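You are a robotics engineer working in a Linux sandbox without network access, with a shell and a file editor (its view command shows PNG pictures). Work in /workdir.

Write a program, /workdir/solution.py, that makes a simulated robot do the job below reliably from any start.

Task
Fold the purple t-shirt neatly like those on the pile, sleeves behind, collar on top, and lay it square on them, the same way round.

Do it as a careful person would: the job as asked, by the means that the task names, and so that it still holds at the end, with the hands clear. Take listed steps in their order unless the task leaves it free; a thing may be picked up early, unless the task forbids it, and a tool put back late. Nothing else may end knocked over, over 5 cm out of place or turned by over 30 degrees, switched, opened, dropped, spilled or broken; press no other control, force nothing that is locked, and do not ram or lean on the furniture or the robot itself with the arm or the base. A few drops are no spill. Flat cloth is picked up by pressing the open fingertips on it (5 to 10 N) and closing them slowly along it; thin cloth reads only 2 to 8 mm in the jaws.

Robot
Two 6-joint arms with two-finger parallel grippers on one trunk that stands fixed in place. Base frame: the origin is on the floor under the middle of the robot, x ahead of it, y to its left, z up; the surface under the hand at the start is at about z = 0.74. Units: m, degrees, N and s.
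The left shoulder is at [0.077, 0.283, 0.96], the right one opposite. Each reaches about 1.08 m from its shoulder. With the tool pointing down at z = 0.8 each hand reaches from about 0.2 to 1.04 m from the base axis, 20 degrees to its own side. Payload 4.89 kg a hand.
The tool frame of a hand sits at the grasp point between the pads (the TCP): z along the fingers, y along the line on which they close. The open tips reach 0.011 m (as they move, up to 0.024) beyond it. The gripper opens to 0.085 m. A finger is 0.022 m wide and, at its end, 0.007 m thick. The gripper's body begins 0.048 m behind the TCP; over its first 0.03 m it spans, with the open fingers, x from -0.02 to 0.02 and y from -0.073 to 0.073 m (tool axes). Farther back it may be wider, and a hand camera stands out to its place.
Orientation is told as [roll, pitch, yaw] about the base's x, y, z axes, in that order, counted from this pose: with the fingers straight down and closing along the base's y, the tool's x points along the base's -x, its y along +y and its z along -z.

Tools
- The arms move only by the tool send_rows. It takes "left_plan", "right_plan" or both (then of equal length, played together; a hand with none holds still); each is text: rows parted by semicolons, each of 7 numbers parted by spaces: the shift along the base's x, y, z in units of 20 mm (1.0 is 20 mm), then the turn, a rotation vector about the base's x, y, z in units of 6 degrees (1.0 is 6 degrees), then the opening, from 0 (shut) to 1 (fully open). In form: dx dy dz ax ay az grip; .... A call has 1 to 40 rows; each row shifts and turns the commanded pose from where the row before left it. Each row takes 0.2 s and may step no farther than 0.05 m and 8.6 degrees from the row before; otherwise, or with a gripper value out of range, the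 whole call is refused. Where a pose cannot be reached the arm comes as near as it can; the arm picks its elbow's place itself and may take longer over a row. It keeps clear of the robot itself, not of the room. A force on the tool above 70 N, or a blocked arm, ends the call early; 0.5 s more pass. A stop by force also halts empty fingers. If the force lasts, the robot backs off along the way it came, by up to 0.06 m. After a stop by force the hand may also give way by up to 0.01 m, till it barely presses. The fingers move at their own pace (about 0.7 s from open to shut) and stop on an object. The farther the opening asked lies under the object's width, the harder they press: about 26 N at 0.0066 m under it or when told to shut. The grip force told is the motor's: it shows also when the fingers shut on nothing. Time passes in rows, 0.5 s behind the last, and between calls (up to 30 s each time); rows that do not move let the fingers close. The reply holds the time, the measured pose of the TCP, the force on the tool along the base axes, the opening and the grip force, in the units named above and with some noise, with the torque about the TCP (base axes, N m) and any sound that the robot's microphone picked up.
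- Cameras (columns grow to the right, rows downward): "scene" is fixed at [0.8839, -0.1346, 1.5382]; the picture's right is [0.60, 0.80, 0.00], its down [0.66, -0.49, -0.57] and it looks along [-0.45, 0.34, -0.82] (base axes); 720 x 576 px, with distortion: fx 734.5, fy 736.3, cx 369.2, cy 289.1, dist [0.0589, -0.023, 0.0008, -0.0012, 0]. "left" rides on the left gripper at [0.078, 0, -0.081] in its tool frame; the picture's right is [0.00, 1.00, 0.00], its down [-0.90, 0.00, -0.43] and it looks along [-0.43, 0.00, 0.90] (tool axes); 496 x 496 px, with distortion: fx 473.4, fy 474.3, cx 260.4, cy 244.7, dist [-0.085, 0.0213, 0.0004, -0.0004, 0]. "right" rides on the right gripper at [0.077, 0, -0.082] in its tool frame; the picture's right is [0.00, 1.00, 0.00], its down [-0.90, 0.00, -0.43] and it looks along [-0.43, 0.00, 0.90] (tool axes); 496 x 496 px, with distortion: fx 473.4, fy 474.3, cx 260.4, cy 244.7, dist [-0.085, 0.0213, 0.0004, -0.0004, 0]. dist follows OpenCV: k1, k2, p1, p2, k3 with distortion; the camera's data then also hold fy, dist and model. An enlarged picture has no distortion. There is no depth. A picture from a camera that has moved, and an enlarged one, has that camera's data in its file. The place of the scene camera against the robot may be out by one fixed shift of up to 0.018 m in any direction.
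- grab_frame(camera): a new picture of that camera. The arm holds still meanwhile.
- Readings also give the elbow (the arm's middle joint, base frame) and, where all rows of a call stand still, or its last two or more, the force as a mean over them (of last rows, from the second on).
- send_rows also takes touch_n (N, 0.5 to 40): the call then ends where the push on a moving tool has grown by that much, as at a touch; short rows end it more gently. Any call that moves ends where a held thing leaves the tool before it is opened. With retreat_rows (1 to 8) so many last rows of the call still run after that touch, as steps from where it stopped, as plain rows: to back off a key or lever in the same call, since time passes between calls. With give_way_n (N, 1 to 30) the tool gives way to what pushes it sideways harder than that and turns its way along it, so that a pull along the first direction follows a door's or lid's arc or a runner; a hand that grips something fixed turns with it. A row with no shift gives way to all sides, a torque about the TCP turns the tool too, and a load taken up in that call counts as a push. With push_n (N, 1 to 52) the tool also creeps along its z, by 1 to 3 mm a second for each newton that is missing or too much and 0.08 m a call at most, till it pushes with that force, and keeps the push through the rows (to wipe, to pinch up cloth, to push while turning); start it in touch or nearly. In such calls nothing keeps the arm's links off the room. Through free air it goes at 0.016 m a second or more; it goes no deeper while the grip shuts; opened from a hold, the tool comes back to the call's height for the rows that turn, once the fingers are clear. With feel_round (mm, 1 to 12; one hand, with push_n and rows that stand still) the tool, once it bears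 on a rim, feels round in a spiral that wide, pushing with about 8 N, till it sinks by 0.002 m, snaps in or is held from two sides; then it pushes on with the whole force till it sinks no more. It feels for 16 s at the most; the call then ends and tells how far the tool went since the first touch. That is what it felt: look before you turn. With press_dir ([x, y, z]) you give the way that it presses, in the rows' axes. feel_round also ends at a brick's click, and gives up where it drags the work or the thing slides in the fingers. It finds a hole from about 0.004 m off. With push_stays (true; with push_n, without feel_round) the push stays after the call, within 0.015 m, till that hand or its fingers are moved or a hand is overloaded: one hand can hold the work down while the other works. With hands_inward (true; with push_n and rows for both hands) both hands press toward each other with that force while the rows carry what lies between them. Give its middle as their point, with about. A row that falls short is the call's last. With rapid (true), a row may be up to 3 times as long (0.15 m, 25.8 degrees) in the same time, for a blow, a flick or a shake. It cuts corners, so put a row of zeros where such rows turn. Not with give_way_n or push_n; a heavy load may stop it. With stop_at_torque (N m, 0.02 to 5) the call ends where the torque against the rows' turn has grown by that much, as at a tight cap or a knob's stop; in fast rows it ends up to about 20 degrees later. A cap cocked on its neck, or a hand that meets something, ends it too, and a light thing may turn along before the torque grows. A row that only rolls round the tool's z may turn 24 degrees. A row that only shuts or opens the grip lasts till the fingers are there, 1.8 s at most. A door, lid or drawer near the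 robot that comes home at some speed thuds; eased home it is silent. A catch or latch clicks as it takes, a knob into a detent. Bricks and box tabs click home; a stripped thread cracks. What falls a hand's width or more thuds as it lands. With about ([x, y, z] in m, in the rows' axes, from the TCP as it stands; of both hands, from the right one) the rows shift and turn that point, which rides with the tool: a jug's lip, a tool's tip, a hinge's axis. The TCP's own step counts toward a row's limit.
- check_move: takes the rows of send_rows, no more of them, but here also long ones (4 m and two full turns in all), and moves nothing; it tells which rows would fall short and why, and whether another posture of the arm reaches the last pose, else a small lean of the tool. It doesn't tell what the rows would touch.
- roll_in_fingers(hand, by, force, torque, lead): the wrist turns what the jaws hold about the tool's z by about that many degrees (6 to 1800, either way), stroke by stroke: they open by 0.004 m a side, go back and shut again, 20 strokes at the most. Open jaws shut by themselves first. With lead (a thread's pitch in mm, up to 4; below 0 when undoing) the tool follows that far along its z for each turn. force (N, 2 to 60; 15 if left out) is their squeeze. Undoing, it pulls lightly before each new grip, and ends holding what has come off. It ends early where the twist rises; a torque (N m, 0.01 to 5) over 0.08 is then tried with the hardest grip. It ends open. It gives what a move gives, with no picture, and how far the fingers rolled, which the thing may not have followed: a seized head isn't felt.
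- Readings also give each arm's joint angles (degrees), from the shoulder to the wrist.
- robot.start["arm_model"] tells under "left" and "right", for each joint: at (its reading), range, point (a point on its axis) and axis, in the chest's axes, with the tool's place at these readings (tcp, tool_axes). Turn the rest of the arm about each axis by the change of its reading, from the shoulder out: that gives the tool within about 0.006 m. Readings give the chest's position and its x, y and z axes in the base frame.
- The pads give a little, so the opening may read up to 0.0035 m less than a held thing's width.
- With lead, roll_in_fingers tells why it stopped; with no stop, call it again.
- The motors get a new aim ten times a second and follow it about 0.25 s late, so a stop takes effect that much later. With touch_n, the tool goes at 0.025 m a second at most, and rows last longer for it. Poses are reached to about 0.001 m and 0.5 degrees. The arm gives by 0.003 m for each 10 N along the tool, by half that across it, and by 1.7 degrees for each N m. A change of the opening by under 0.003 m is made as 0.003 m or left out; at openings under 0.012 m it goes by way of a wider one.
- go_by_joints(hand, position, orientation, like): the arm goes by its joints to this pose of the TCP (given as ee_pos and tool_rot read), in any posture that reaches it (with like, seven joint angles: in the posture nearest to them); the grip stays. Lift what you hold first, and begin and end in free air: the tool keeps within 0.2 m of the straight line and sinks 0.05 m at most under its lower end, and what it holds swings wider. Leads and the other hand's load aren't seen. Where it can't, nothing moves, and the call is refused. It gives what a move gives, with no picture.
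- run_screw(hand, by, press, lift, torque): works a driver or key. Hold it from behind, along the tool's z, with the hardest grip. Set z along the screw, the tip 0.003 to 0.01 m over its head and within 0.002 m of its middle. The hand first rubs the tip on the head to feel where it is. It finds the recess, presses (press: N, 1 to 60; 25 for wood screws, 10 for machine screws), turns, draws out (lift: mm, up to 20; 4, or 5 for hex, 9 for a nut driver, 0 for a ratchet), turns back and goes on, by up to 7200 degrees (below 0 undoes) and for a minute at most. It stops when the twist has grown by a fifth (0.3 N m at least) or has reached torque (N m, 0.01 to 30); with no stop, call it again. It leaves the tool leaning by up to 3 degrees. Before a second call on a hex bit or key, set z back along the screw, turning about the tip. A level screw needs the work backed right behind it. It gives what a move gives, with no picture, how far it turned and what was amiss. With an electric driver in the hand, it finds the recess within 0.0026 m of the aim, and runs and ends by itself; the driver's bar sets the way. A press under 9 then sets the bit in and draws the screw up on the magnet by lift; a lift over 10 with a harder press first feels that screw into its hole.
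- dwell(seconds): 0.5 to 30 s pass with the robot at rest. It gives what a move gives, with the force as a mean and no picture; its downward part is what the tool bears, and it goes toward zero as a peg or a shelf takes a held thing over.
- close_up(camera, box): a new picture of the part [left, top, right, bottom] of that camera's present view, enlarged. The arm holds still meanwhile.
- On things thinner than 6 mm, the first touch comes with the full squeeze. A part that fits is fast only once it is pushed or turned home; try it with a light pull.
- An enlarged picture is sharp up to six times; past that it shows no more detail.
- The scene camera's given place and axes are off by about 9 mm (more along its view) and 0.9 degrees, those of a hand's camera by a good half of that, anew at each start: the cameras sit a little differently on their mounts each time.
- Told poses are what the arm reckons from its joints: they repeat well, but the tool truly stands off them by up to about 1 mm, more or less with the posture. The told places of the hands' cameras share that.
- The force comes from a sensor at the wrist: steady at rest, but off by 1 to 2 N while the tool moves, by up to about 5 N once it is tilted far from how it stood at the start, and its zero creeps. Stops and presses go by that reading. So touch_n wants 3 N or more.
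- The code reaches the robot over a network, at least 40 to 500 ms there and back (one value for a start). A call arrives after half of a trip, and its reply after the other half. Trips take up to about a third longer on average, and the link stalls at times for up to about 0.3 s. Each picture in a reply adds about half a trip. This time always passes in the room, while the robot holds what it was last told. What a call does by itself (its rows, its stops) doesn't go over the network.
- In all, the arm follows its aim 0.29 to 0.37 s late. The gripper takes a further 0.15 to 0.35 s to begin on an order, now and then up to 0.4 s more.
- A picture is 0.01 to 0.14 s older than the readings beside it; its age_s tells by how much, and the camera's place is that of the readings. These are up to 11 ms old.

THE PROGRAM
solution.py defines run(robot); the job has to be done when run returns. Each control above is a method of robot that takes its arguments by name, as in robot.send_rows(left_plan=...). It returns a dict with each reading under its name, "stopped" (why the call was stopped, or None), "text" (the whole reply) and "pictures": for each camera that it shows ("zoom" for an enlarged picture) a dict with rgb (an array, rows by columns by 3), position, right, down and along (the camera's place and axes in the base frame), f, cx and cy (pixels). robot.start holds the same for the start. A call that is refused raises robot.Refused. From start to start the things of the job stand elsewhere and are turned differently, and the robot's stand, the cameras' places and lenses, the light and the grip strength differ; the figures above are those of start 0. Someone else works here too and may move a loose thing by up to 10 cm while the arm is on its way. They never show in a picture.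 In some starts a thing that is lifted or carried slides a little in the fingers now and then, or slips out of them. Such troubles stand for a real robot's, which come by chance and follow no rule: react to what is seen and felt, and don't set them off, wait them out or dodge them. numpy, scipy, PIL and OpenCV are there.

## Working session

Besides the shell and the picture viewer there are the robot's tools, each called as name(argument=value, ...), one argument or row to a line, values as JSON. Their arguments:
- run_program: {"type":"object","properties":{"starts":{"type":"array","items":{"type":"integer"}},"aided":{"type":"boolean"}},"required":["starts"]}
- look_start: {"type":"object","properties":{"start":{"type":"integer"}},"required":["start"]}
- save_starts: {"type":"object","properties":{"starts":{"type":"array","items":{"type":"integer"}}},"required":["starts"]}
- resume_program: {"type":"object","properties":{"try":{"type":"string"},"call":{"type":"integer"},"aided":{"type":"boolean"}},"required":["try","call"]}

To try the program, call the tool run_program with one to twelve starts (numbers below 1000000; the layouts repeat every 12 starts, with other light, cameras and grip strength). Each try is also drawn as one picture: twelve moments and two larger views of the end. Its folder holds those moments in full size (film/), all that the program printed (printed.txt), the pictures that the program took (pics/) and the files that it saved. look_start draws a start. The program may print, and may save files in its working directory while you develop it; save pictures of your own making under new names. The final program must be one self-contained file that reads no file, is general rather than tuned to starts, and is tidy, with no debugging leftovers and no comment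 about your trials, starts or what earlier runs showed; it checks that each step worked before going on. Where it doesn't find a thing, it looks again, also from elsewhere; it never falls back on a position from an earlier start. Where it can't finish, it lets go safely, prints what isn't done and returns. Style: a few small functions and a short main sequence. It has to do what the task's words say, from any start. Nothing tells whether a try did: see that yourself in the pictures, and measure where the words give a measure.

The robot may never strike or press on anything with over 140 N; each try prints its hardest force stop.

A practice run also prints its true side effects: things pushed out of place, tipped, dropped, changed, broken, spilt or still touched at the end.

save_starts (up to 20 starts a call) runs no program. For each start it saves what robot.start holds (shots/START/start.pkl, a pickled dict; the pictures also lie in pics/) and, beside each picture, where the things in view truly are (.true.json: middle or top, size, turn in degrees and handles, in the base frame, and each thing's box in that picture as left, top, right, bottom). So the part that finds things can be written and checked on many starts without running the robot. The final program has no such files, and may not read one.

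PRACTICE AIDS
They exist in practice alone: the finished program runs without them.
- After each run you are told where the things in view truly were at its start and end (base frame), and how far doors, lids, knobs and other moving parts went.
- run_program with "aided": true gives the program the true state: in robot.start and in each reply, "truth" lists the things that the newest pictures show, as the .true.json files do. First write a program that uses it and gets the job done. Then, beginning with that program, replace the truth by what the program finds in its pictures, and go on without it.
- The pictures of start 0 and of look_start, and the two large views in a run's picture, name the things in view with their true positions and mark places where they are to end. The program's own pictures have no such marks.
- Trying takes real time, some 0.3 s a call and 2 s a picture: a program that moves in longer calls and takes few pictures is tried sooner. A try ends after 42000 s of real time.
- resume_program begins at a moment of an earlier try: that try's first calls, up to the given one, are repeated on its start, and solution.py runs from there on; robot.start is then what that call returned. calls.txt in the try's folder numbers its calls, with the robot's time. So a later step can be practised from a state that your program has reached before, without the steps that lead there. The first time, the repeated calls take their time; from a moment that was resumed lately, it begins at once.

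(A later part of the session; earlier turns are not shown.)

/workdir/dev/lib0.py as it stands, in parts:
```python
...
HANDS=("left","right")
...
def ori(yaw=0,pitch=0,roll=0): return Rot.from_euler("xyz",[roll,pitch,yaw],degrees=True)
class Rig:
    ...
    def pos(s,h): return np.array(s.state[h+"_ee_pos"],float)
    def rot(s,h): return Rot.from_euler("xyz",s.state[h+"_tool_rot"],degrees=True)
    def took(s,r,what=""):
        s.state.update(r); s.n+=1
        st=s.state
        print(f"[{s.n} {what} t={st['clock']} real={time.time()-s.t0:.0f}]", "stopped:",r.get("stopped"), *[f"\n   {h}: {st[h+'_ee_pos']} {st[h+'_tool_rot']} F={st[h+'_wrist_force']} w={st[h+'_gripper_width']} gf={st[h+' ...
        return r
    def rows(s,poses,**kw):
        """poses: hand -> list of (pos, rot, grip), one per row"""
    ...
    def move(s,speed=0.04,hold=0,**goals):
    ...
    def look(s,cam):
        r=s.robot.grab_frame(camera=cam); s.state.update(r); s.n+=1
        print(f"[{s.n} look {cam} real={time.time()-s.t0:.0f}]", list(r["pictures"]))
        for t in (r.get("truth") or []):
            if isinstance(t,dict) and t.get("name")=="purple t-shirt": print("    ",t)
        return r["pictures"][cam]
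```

View /tmp/b.png

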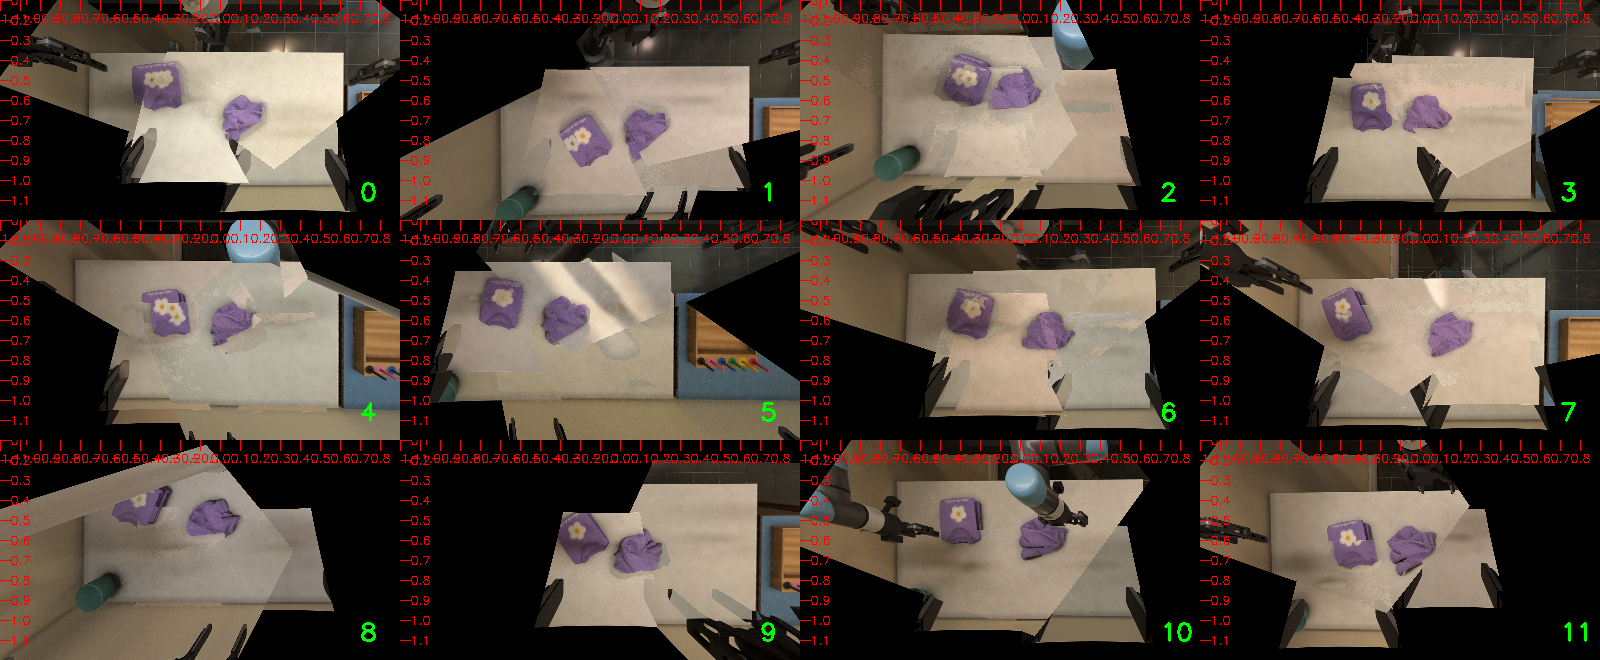

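```bash
cd /workdir/dev; python3 - <<'EOF'
s=open('lib0.py').read()
s=s.replace('''print("    ",t)''','''print("    ",{k:t[k] for k in ("own_corners","neck","lies_open")})''')
s=s.replace('''*[f"\\n   {h}: {st[h+'_ee_pos']} {st[h+'_tool_rot']} F={st[h+'_wrist_force']} w={st[h+'_gripper_width']} gf={st[h+'_grip_force']}" for h in HANDS]''','''*[f"\\n   {h[0]}: {st[h+'_ee_pos']} {st[h+'_tool_rot']} F={st[h+'_wrist_force']} w={st[h+'_gripper_width']}" for h in HANDS]''')
open('lib0.py','w').write(s)
EOF
cat > e2.py <<'EOF'
def run(robot):
    import os
    k=int(os.getcwd().split("start")[-1])//12
    g=Rig(robot)
    A=((0.772,0.040),0); B=((0.598,0.190),45); C=((0.572,0.088),0); D=((0.705,0.005),70)
    L,R={0:(A,None),1:(B,None),2:(C,None),3:(B,A),4:(C,None),5:(D,None)}[k]
    w=0.45
    up=dict(left=((*L[0],0.86),ori(L[1]),w),right=((0.5,-0.25,1.25),ori(0,0),1))
    if R: up["right"]=((*R[0],0.86),ori(R[1]),w)
    if R:
        g.move(left=up["left"]); g.move(right=up["right"])
    else: g.move(**up)
    g.look("left")
    P={"left":L[0]}
    if R: P["right"]=R[0]
    if k in (0,1):
        g.move(left=((*L[0],0.785),))
        g.move(left=((*L[0],0.755),),touch_n=4)
        g.move(left=[(None,None,x) for x in np.linspace(w,0,4)[1:]],push_n=7)
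    else:
        g.move(**{h:[((*p,0.78),),((*p,0.7635),),(None,None,w),(None,None,0.3),(None,None,0.15),(None,None,0)] for h,p in P.items()},hold=2)
    if not R:
        g.move(left=[((*L[0],0.9),),((0.58,0.15,1.36),ori(0))],right=[(None,),((0.45,-0.3,1.05),ori(20,-35))],speed=0.048)
        g.look("scene"); g.look("left")
        if k==4:
            p=g.pos("left"); Q=g.rot("left")
            g.rows({"left":[(p+[0,0,dz],Q,0) for dz in (-0.14,-0.14,0,0,-0.14,-0.14,0,0)]},rapid=True)
            g.look("scene")
        g.move(left=[((0.68,-0.1,1.25),),((0.68,0.45,0.8),),(None,None,0.6),((0.55,0.3,1.3),ori(0,15),1)],right=[(None,),((0.55,-0.25,1.35),ori(0,15)),(None,),(None,)],speed=0.048)
        g.look("left")
    else:
        g.move(left=[((*L[0],0.9),),((0.6,0.30,1.28),ori(0))],right=[((*R[0],0.9),),((0.6,0.0,1.28),ori(0))],speed=0.048)
        g.look("scene"); g.look("left")
        g.move(left=[((0.85,0.3,1.15),),((0.42,0.3,0.79),),(None,None,0.6),((0.55,0.3,1.3),ori(0,15),1)],right=[((0.85,0.0,1.15),),((0.42,0.0,0.79),),(None,None,0.6),((0.55,-0.1,1.3),ori(0,15),1)],speed=0.048)
        g.look("left"); g.look("right")
EOF
cat lib0.py e2.py > ../solution.py
```

```text
(no output)
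```

run_program(
  starts=[0,12,24,36,48,60],
  aided=true,
)

```text
start 0: the program ran to its end; ended at 21 s after 10 calls; force stops 0; side effects: paint tee is still touched; picture: runs/003_start0/film.png
truly, at the start (base frame, m): purple t-shirt middle [0.683, 0.095, 0.766], its own corners (two of the hem, then the upper outer ends) [[0.702, 0.094, 0.741], [0.652, 0.138, 0.741], [0.62, 0.166, 0.745], [0.768, 0.045, 0.741]], the middle of its top edge [0.647, 0.204, 0.741], 24% lying open; folded purple t-shirt middle [0.53, -0.288, 0.771], turned -84.0 degrees; folded purple t-shirt middle [0.542, -0.279, 0.75], turned -86.0 degrees
truly, at the end (base frame, m): purple t-shirt middle [0.594, 0.058, 1.079], its own corners (two of the hem, then the upper outer ends) [[0.662, 0.061, 1.036], [0.552, 0.011, 0.874], [0.547, 0.123, 0.87], [0.622, 0.039, 1.284]], the middle of its top edge [0.639, 0.064, 1.068], 12% lying open; folded purple t-shirt middle [0.53, -0.288, 0.771], turned -84.0 degrees; folded purple t-shirt middle [0.542, -0.279, 0.75], turned -86.0 degrees
[1 rows t=3.9 real=8] stopped: None 
   l: [0.7727, 0.041, 0.8603] [0.0, -0.1, 0.1] F=[0.5, 0.4, -0.2] w=0.0385 
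   r: [0.4994, -0.2502, 1.2505] [0.0, 0.0, 0.0] F=[-0.1, 0.0, -0.1] w=0.0851
[2 look left real=9] ['left']
     {'own_corners': [[0.702, 0.094, 0.741], [0.652, 0.138, 0.741], [0.62, 0.166, 0.745], [0.768, 0.045, 0.741]], 'neck': [0.647, 0.204, 0.741], 'lies_open': 0.24}
[3 rows t=6.3 real=49] stopped: None 
   l: [0.7722, 0.0394, 0.7851] [0.0, -0.1, 0.1] F=[0.1, -0.1, 0.1] w=0.0385 
   r: [0.4994, -0.2502, 1.2505] [0.0, 0.0, 0.0] F=[0.1, 0.0, -0.1] w=0.0851
[4 rows t=8.1 real=110] stopped: stopped in row 1 (left hand): the force on the tool changed by as much as was asked; the commanded pose now lies on the row's line, as far along as the tool got 
   l: [0.7716, 0.0397, 0.7673] [0.1, 0.0, 0.1] F=[-0.2, -0.2, 2.8] w=0.0385 
   r: [0.4992, -0.2502, 1.2506] [0.0, 0.0, 0.0] F=[0.1, 0.0, -0.3] w=0.0851
[5 rows t=15.2 real=436] stopped: None 
   l: [0.7722, 0.0401, 0.7683] [0.2, -0.1, 0.1] F=[1.4, 0.5, 6.3] w=0.0081 
   r: [0.4992, -0.2502, 1.2506] [0.0, 0.0, 0.0] F=[0.0, 0.0, -0.1] w=0.0851
[6 rows t=18.8 real=545] stopped: None 
   l: [0.5785, 0.1497, 1.3563] [-0.2, -0.1, 0.1] F=[0.4, -0.4, -0.9] w=0.0081 
   r: [0.4497, -0.2996, 1.0503] [-0.2, -35.2, 20.1] F=[0.3, -1.6, 0.5] w=0.0851
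[7 look scene real=551] ['scene']
     {'own_corners': [[0.614, 0.156, 1.083], [0.487, 0.1, 0.929], [0.504, 0.201, 0.914], [0.578, 0.149, 1.332]], 'neck': [0.594, 0.163, 1.115], 'lies_open': 0.12}
[8 look left real=559] ['left']
     {'own_corners': [[0.629, 0.139, 1.087], [0.506, 0.1, 0.926], [0.536, 0.194, 0.91], [0.578, 0.149, 1.332]], 'neck': [0.608, 0.149, 1.118], 'lies_open': 0.11}
[9 rows t=21.1 real=600] stopped: None 
   l: [0.6228, 0.0395, 1.3081] [-0.2, 0.0, 0.1] F=[-0.2, 0.1, -0.6] w=0.0081 
   r: [0.4496, -0.2999, 1.0504] [-0.2, -35.2, 20.1] F=[0.3, -1.6, 0.7] w=0.0851
[10 look left real=604] ['left']
     {'own_corners': [[0.662, 0.058, 1.036], [0.557, -0.012, 0.876], [0.552, 0.087, 0.864], [0.622, 0.039, 1.284]], 'neck': [0.639, 0.062, 1.067], 'lies_open': 0.11}

start 12: the program ran to its end; ended at 19 s after 10 calls; force stops 0; side effects: paint tee is still touched; picture: runs/003_start12/film.png
truly, at the start (base frame, m): purple t-shirt middle [0.683, 0.095, 0.766], its own corners (two of the hem, then the upper outer ends) [[0.702, 0.094, 0.741], [0.652, 0.138, 0.741], [0.62, 0.166, 0.745], [0.768, 0.045, 0.741]], the middle of its top edge [0.647, 0.204, 0.741], 24% lying open; folded purple t-shirt middle [0.53, -0.288, 0.771], turned -84.0 degrees; folded purple t-shirt middle [0.542, -0.279, 0.75], turned -86.0 degrees
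truly, at the end (base frame, m): purple t-shirt middle [0.643, 0.034, 1.062], its own corners (two of the hem, then the upper outer ends) [[0.659, -0.026, 0.855], [0.657, 0.059, 0.87], [0.565, 0.039, 1.088], [0.694, 0.081, 1.022]], the middle of its top edge [0.641, 0.065, 1.27], 11% lying open; folded purple t-shirt middle [0.53, -0.288, 0.771], turned -84.0 degrees; folded purple t-shirt middle [0.542, -0.279, 0.75], turned -86.0 degrees
[1 rows t=2.2 real=5] stopped: None 
   l: [0.5977, 0.1897, 0.8601] [-0.1, 0.2, 44.9] F=[-0.8, -0.3, -0.7] w=0.0388 
   r: [0.5, -0.25, 1.2504] [0.0, -0.1, 0.0] F=[0.3, 0.0, 0.7] w=0.0852
[2 look left real=6] ['left']
     {'own_corners': [[0.702, 0.094, 0.741], [0.652, 0.138, 0.741], [0.62, 0.166, 0.745], [0.768, 0.045, 0.741]], 'neck': [0.647, 0.204, 0.741], 'lies_open': 0.24}
[3 rows t=3.5 real=18] stopped: None 
   l: [0.5982, 0.19, 0.7854] [-0.1, 0.2, 44.8] F=[-0.8, -0.6, -0.9] w=0.0388 
   r: [0.5004, -0.2498, 1.2503] [0.0, 0.0, 0.0] F=[0.2, -0.3, 0.5] w=0.0852
[4 rows t=5.3 real=71] stopped: stopped in row 1 (left hand): the force on the tool changed by as much as was asked; the commanded pose now lies on the row's line, as far along as the tool got 
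   l: [0.5986, 0.1896, 0.7675] [-0.3, 0.1, 44.8] F=[-0.8, 0.2, 2.3] w=0.0388 
   r: [0.5002, -0.2498, 1.2503] [0.0, 0.0, 0.0] F=[0.0, -0.2, 0.5] w=0.0852
[5 rows t=13.0 real=351] stopped: None 
   l: [0.599, 0.1898, 0.7677] [-0.4, -0.2, 45.1] F=[-0.9, -0.9, 6.7] w=0.0032 
   r: [0.5001, -0.2498, 1.2504] [0.0, 0.0, 0.0] F=[0.0, -0.1, 0.6] w=0.0852
[6 rows t=16.5 real=437] stopped: None 
   l: [0.5794, 0.1502, 1.3567] [0.6, 0.2, 0.1] F=[-1.2, 0.3, -1.5] w=0.002 
   r: [0.4506, -0.2996, 1.0504] [-0.3, -34.8, 20.4] F=[-0.3, 2.5, 3.2] w=0.0852
[7 look scene real=440] ['scene']
     {'own_corners': [[0.613, 0.101, 0.9], [0.605, 0.174, 0.918], [0.525, 0.157, 1.135], [0.642, 0.2, 1.069]], 'neck': [0.597, 0.172, 1.318], 'lies_open': 0.1}
[8 look left real=444] ['left']
     {'own_corners': [[0.614, 0.113, 0.899], [0.607, 0.187, 0.919], [0.523, 0.16, 1.135], [0.644, 0.208, 1.071]], 'neck': [0.597, 0.173, 1.319], 'lies_open': 0.1}
[9 rows t=19.3 real=494] stopped: None 
   l: [0.6217, 0.0438, 1.3098] [0.2, 0.0, 0.2] F=[-1.0, 0.0, -0.4] w=0.002 
   r: [0.4505, -0.3, 1.0505] [-0.2, -34.8, 20.3] F=[-0.8, 1.9, 2.3] w=0.0852
[10 look left real=496] ['left']
     {'own_corners': [[0.66, -0.029, 0.856], [0.658, 0.054, 0.87], [0.566, 0.035, 1.088], [0.695, 0.078, 1.022]], 'neck': [0.641, 0.065, 1.27], 'lies_open': 0.11}

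start 24: the program ran to its end; ended at 17 s after 8 calls; force stops 0; side effects: paint tee is still touched; picture: runs/003_start24/film.png
truly, at the start (base frame, m): purple t-shirt middle [0.683, 0.095, 0.766], its own corners (two of the hem, then the upper outer ends) [[0.702, 0.094, 0.741], [0.652, 0.139, 0.741], [0.62, 0.166, 0.745], [0.768, 0.046, 0.741]], the middle of its top edge [0.647, 0.204, 0.741], 24% lying open; folded purple t-shirt middle [0.53, -0.287, 0.771], turned -84.0 degrees; folded purple t-shirt middle [0.542, -0.279, 0.75], turned -86.0 degrees
truly, at the end (base frame, m): purple t-shirt middle [0.647, 0.036, 1.073], its own corners (two of the hem, then the upper outer ends) [[0.711, 0.109, 1.163], [0.638, 0.073, 1.204], [0.721, 0.024, 0.944], [0.591, 0.07, 0.897]], the middle of its top edge [0.694, 0.029, 0.913], 11% lying open; folded purple t-shirt middle [0.53, -0.287, 0.771], turned -84.0 degrees; folded purple t-shirt middle [0.542, -0.279, 0.75], turned -86.0 degrees
[1 rows t=3.2 real=7] stopped: None 
   l: [0.5719, 0.0883, 0.8604] [-0.2, -0.1, 0.1] F=[0.4, 0.3, 0.3] w=0.0387 
   r: [0.4998, -0.2505, 1.25] [0.0, 0.0, 0.1] F=[0.6, -0.6, -0.3] w=0.0851
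[2 look left real=8] ['left']
     {'own_corners': [[0.702, 0.094, 0.741], [0.652, 0.139, 0.741], [0.62, 0.166, 0.745], [0.768, 0.046, 0.741]], 'neck': [0.647, 0.204, 0.741], 'lies_open': 0.24}
[3 rows t=11.9 real=252] stopped: None 
   l: [0.5729, 0.0877, 0.7656] [0.2, -0.1, 0.2] F=[-0.1, 2.0, 7.2] w=0.0051 
   r: [0.4996, -0.2506, 1.2501] [0.0, 0.0, 0.0] F=[0.5, -1.0, -0.1] w=0.0851
[4 rows t=15.2 real=350] stopped: None 
   l: [0.5788, 0.1507, 1.358] [-0.2, 0.1, -0.4] F=[-0.5, -0.2, -0.8] w=0.0051 
   r: [0.4497, -0.299, 1.0504] [0.0, -35.0, 19.9] F=[-0.6, 0.0, 0.4] w=0.0851
[5 look scene real=353] ['scene']
     {'own_corners': [[0.649, 0.23, 1.209], [0.589, 0.181, 1.253], [0.679, 0.15, 0.994], [0.521, 0.147, 0.947]], 'neck': [0.636, 0.147, 0.96], 'lies_open': 0.13}
[6 look left real=356] ['left']
     {'own_corners': [[0.651, 0.225, 1.207], [0.589, 0.179, 1.252], [0.676, 0.159, 0.993], [0.524, 0.136, 0.947]], 'neck': [0.634, 0.148, 0.96], 'lies_open': 0.12}
[7 rows t=16.9 real=391] stopped: None 
   l: [0.6225, 0.0412, 1.3091] [-0.3, -0.1, -0.4] F=[-0.5, 0.0, -0.6] w=0.0051 
   r: [0.4496, -0.2993, 1.0501] [0.0, -34.9, 19.9] F=[-0.4, -0.3, 0.1] w=0.0851
[8 look left real=393] ['left']
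     {'own_corners': [[0.709, 0.11, 1.162], [0.638, 0.071, 1.204], [0.727, 0.011, 0.947], [0.6, 0.051, 0.894]], 'neck': [0.701, 0.012, 0.914], 'lies_open': 0.12}

start 36: the program ran to its end; ended at 20 s after 10 calls; force stops 0; side effects: paint tee is still touched; picture: runs/003_start36/film.png
truly, at the start (base frame, m): purple t-shirt middle [0.683, 0.095, 0.766], its own corners (two of the hem, then the upper outer ends) [[0.702, 0.094, 0.741], [0.652, 0.138, 0.741], [0.62, 0.166, 0.745], [0.768, 0.045, 0.741]], the middle of its top edge [0.647, 0.204, 0.741], 24% lying open; folded purple t-shirt middle [0.53, -0.288, 0.771], turned -84.0 degrees; folded purple t-shirt middle [0.542, -0.279, 0.75], turned -86.0 degrees
truly, at the end (base frame, m): purple t-shirt middle [0.666, 0.137, 1.084], its own corners (two of the hem, then the upper outer ends) [[0.62, -0.03, 0.963], [0.601, 0.142, 0.856], [0.682, 0.33, 1.004], [0.669, 0.0, 1.212]], the middle of its top edge [0.693, 0.257, 1.199], 19% lying open
[1 rows t=2.4 real=5] stopped: None 
   l: [0.5979, 0.1898, 0.8607] [0.1, 0.0, 44.8] F=[0.5, 0.2, 0.5] w=0.0385 
   r: [0.6039, -0.1996, 1.0864] [0.0, 0.0, 0.1] F=[-0.5, 0.0, -0.1] w=0.0853
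[2 rows t=5.2 real=11] stopped: None 
   l: [0.5979, 0.1901, 0.8609] [0.1, 0.0, 44.8] F=[-0.3, 0.3, 0.3] w=0.0385 
   r: [0.7717, 0.0408, 0.8603] [-0.3, 0.4, 0.0] F=[-0.7, 0.8, -0.2] w=0.038
[3 look left real=13] ['left']
     {'own_corners': [[0.702, 0.094, 0.741], [0.652, 0.138, 0.741], [0.62, 0.166, 0.745], [0.768, 0.045, 0.741]], 'neck': [0.647, 0.204, 0.741], 'lies_open': 0.24}
[4 rows t=14.6 real=400] stopped: None 
   l: [0.5998, 0.1897, 0.7678] [-0.7, -0.2, 44.7] F=[1.0, -2.1, 11.5] w=0.0029 
   r: [0.7725, 0.0402, 0.7678] [0.3, -0.4, 0.1] F=[-0.1, 1.6, 7.3] w=0.0068
[5 rows t=17.8 real=508] stopped: None 
   l: [0.5966, 0.299, 1.2756] [0.5, 0.2, 0.1] F=[-0.9, -6.5, 0.0] w=0.0039 
   r: [0.5985, 0.0013, 1.2765] [0.3, 0.4, 0.0] F=[-0.2, 6.7, -0.7] w=0.0068
[6 look scene real=514] ['scene']
     {'own_corners': [[0.547, -0.031, 1.002], [0.528, 0.146, 0.894], [0.566, 0.32, 1.048], [0.597, 0.0, 1.251]], 'neck': [0.611, 0.258, 1.241], 'lies_open': 0.18}
[7 look left real=522] ['left']
     {'own_corners': [[0.553, -0.032, 1.002], [0.543, 0.14, 0.892], [0.578, 0.331, 1.047], [0.597, 0.0, 1.251]], 'neck': [0.611, 0.258, 1.241], 'lies_open': 0.17}
[8 rows t=19.8 real=570] stopped: None 
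   l: [0.6814, 0.2991, 1.2341] [0.5, 0.4, 0.0] F=[-1.6, -7.1, 0.3] w=0.0044 
   r: [0.6705, 0.0006, 1.239] [0.3, 0.2, 0.0] F=[-0.1, 7.1, -0.1] w=0.0068
[9 look left real=576] ['left']
     {'own_corners': [[0.578, -0.018, 0.97], [0.58, 0.144, 0.861], [0.638, 0.325, 1.009], [0.669, 0.0, 1.212]], 'neck': [0.693, 0.257, 1.199], 'lies_open': 0.21}
[10 look right real=583] ['right']
     {'own_corners': [[0.591, -0.026, 0.967], [0.578, 0.147, 0.861], [0.684, 0.33, 1.004], [0.669, 0.0, 1.212]], 'neck': [0.693, 0.257, 1.199], 'lies_open': 0.21}

start 48: the program ran to its end; ended at 18 s after 10 calls; force stops 0; side effects: paint tee is still touched; picture: runs/003_start48/film.png
truly, at the start (base frame, m): purple t-shirt middle [0.683, 0.095, 0.766], its own corners (two of the hem, then the upper outer ends) [[0.702, 0.094, 0.741], [0.652, 0.138, 0.741], [0.62, 0.166, 0.745], [0.768, 0.045, 0.741]], the middle of its top edge [0.647, 0.204, 0.741], 24% lying open; folded purple t-shirt middle [0.53, -0.288, 0.771], turned -84.0 degrees; folded purple t-shirt middle [0.542, -0.279, 0.75], turned -86.0 degrees
truly, at the end (base frame, m): purple t-shirt middle [0.643, 0.035, 1.073], its own corners (two of the hem, then the upper outer ends) [[0.726, 0.089, 1.158], [0.65, 0.075, 1.205], [0.7, 0.025, 0.939], [0.592, 0.081, 0.896]], the middle of its top edge [0.697, 0.013, 0.915], 11% lying open; folded purple t-shirt middle [0.53, -0.288, 0.771], turned -84.0 degrees; folded purple t-shirt middle [0.542, -0.279, 0.75], turned -86.0 degrees
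[1 rows t=2.6 real=6] stopped: None 
   l: [0.5716, 0.0878, 0.8601] [0.2, 0.0, 0.1] F=[0.3, 0.7, 0.5] w=0.038 
   r: [0.4993, -0.2501, 1.2503] [-0.1, 0.0, 0.1] F=[0.2, 0.2, -0.2] w=0.0851
[2 look left real=7] ['left']
     {'own_corners': [[0.702, 0.094, 0.741], [0.652, 0.138, 0.741], [0.62, 0.166, 0.745], [0.768, 0.045, 0.741]], 'neck': [0.647, 0.204, 0.741], 'lies_open': 0.24}
[3 rows t=7.9 real=129] stopped: None 
   l: [0.5722, 0.0882, 0.7665] [0.1, -0.3, 0.2] F=[0.6, 1.5, 8.2] w=0.0044 
   r: [0.4994, -0.2498, 1.2502] [-0.1, 0.0, 0.1] F=[0.3, 0.1, 0.0] w=0.0851
[4 rows t=11.4 real=227] stopped: None 
   l: [0.579, 0.1496, 1.3576] [0.1, 0.4, -0.4] F=[-0.3, -0.4, -0.7] w=0.0044 
   r: [0.4507, -0.3002, 1.0503] [0.2, -34.9, 19.8] F=[0.1, 0.2, 0.3] w=0.0851
[5 look scene real=236] ['scene']
     {'own_corners': [[0.671, 0.203, 1.202], [0.603, 0.183, 1.253], [0.673, 0.133, 0.993], [0.522, 0.146, 0.945]], 'neck': [0.648, 0.129, 0.963], 'lies_open': 0.13}
[6 look left real=246] ['left']
     {'own_corners': [[0.683, 0.195, 1.205], [0.608, 0.18, 1.252], [0.672, 0.127, 0.99], [0.556, 0.176, 0.943]], 'neck': [0.65, 0.116, 0.963], 'lies_open': 0.11}
[7 rows t=15.5 real=336] stopped: None 
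   l: [0.5793, 0.1498, 1.3577] [0.1, 0.4, -0.4] F=[-0.7, -0.2, -0.3] w=0.0044 
   r: [0.4505, -0.3, 1.0504] [0.2, -35.0, 19.9] F=[0.3, 0.3, 0.0] w=0.0851
[8 look scene real=344] ['scene']
     {'own_corners': [[0.682, 0.195, 1.204], [0.607, 0.181, 1.252], [0.659, 0.128, 0.987], [0.547, 0.187, 0.944]], 'neck': [0.648, 0.118, 0.962], 'lies_open': 0.12}
[9 rows t=17.8 real=391] stopped: None 
   l: [0.6218, 0.0433, 1.3098] [-0.1, 0.1, -0.4] F=[-0.3, 0.5, -0.2] w=0.0044 
   r: [0.4504, -0.2999, 1.0504] [0.2, -35.0, 19.8] F=[0.0, 0.2, 0.1] w=0.0851
[10 look left real=397] ['left']
     {'own_corners': [[0.725, 0.095, 1.16], [0.649, 0.078, 1.206], [0.688, 0.052, 0.938], [0.58, 0.12, 0.905]], 'neck': [0.683, 0.042, 0.913], 'lies_open': 0.11}

start 60: the program ran to its end; ended at 18 s after 8 calls; force stops 0; side effects: paint tee is still touched; picture: runs/003_start60/film.png
truly, at the start (base frame, m): purple t-shirt middle [0.683, 0.095, 0.766], its own corners (two of the hem, then the upper outer ends) [[0.702, 0.094, 0.741], [0.652, 0.138, 0.741], [0.62, 0.166, 0.745], [0.768, 0.045, 0.741]], the middle of its top edge [0.647, 0.204, 0.741], 24% lying open; folded purple t-shirt middle [0.53, -0.288, 0.771], turned -84.0 degrees; folded purple t-shirt middle [0.542, -0.279, 0.75], turned -86.0 degrees
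truly, at the end (base frame, m): purple t-shirt middle [0.652, 0.034, 1.123], its own corners (two of the hem, then the upper outer ends) [[0.628, -0.012, 1.155], [0.609, 0.082, 0.993], [0.656, -0.002, 0.918], [0.635, -0.034, 1.123]], the middle of its top edge [0.711, 0.074, 1.046], 13% lying open; folded purple t-shirt middle [0.53, -0.288, 0.771], turned -84.0 degrees; folded purple t-shirt middle [0.542, -0.279, 0.75], turned -86.0 degrees
[1 rows t=2.7 real=6] stopped: None 
   l: [0.7052, 0.0046, 0.8596] [0.2, 0.1, 69.8] F=[-0.1, 0.0, -0.2] w=0.0386 
   r: [0.4997, -0.2497, 1.2506] [0.0, -0.1, 0.0] F=[-0.2, -0.2, -0.1] w=0.085
[2 look left real=8] ['left']
     {'own_corners': [[0.702, 0.094, 0.741], [0.652, 0.138, 0.741], [0.62, 0.166, 0.745], [0.768, 0.045, 0.741]], 'neck': [0.647, 0.204, 0.741], 'lies_open': 0.24}
[3 rows t=11.7 real=309] stopped: None 
   l: [0.7057, 0.0052, 0.7693] [-0.1, 0.0, 70.0] F=[-1.5, -1.0, 12.9] w=0.0074 
   r: [0.4996, -0.2496, 1.2505] [0.0, 0.0, 0.0] F=[-0.1, 0.5, -0.4] w=0.085
[4 rows t=15.3 real=424] stopped: None 
   l: [0.5785, 0.1508, 1.3541] [-0.1, -0.1, 0.2] F=[0.1, -0.5, -0.9] w=0.0062 
   r: [0.4507, -0.3003, 1.0505] [-0.2, -35.1, 20.2] F=[-1.1, 0.9, 0.7] w=0.085
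[5 look scene real=429] ['scene']
     {'own_corners': [[0.576, 0.103, 1.208], [0.56, 0.206, 1.046], [0.591, 0.119, 0.969], [0.583, 0.08, 1.176]], 'neck': [0.667, 0.187, 1.098], 'lies_open': 0.13}
[6 look left real=436] ['left']
     {'own_corners': [[0.576, 0.104, 1.207], [0.56, 0.205, 1.045], [0.591, 0.118, 0.969], [0.582, 0.081, 1.176]], 'neck': [0.667, 0.194, 1.099], 'lies_open': 0.13}
[7 rows t=17.7 real=475] stopped: None 
   l: [0.6247, 0.0346, 1.3038] [-0.1, -0.1, 0.2] F=[-0.3, 0.2, -0.7] w=0.0062 
   r: [0.4506, -0.3008, 1.0506] [-0.1, -35.0, 20.0] F=[-1.1, 1.9, 0.3] w=0.085
[8 look left real=480] ['left']
     {'own_corners': [[0.626, -0.003, 1.152], [0.604, 0.113, 1.001], [0.639, 0.037, 0.915], [0.632, -0.025, 1.12]], 'neck': [0.71, 0.085, 1.048], 'lies_open': 0.14}
```

```bash
cd /workdir; cat > dev/mont.py <<'EOF'
import sys, cv2, numpy as np, glob
def mont(files,out,cols=4,h=400,label=True):
    ims=[]
    for f in files:
        m=cv2.imread(f); m=cv2.resize(m,(int(m.shape[1]*h/m.shape[0]),h),interpolation=cv2.INTER_AREA)
        if label: cv2.putText(m,f.split('start')[-1].replace('/pics','').replace('.png','').replace('.jpg',''),(4,14),0,0.45,(0,0,255),1)
        ims.append(m)
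    w=max(m.shape[1] for m in ims)
    ims=[np.pad(m,((0,0),(0,w-m.shape[1]),(0,0))) for m in ims]
    while len(ims)%cols: ims.append(np.zeros_like(ims[0]))
    cv2.imwrite(out,np.vstack([np.hstack(ims[i:i+cols]) for i in range(0,len(ims),cols)]))
if __name__=="__main__":
    mont(sys.argv[3:],'/tmp/a.png',int(sys.argv[1]),int(sys.argv[2]))
EOF
python3 dev/mont.py 4 400 $(for s in 0 12 24 36 48 60; do ls runs/003_start$s/pics/*scene.png | tail -1;  ls runs/003_start$s/pics/*left.png | tail -1; done); cat runs/003_start36/calls.txt
```

```text
1 2.4 s send_rows
2 5.2 s send_rows
3 5.3 s grab_frame
4 14.6 s send_rows
5 17.8 s send_rows
6 17.9 s grab_frame
7 18.2 s grab_frame
8 19.8 s send_rows
9 19.9 s grab_frame
10 20.2 s grab_frame
```

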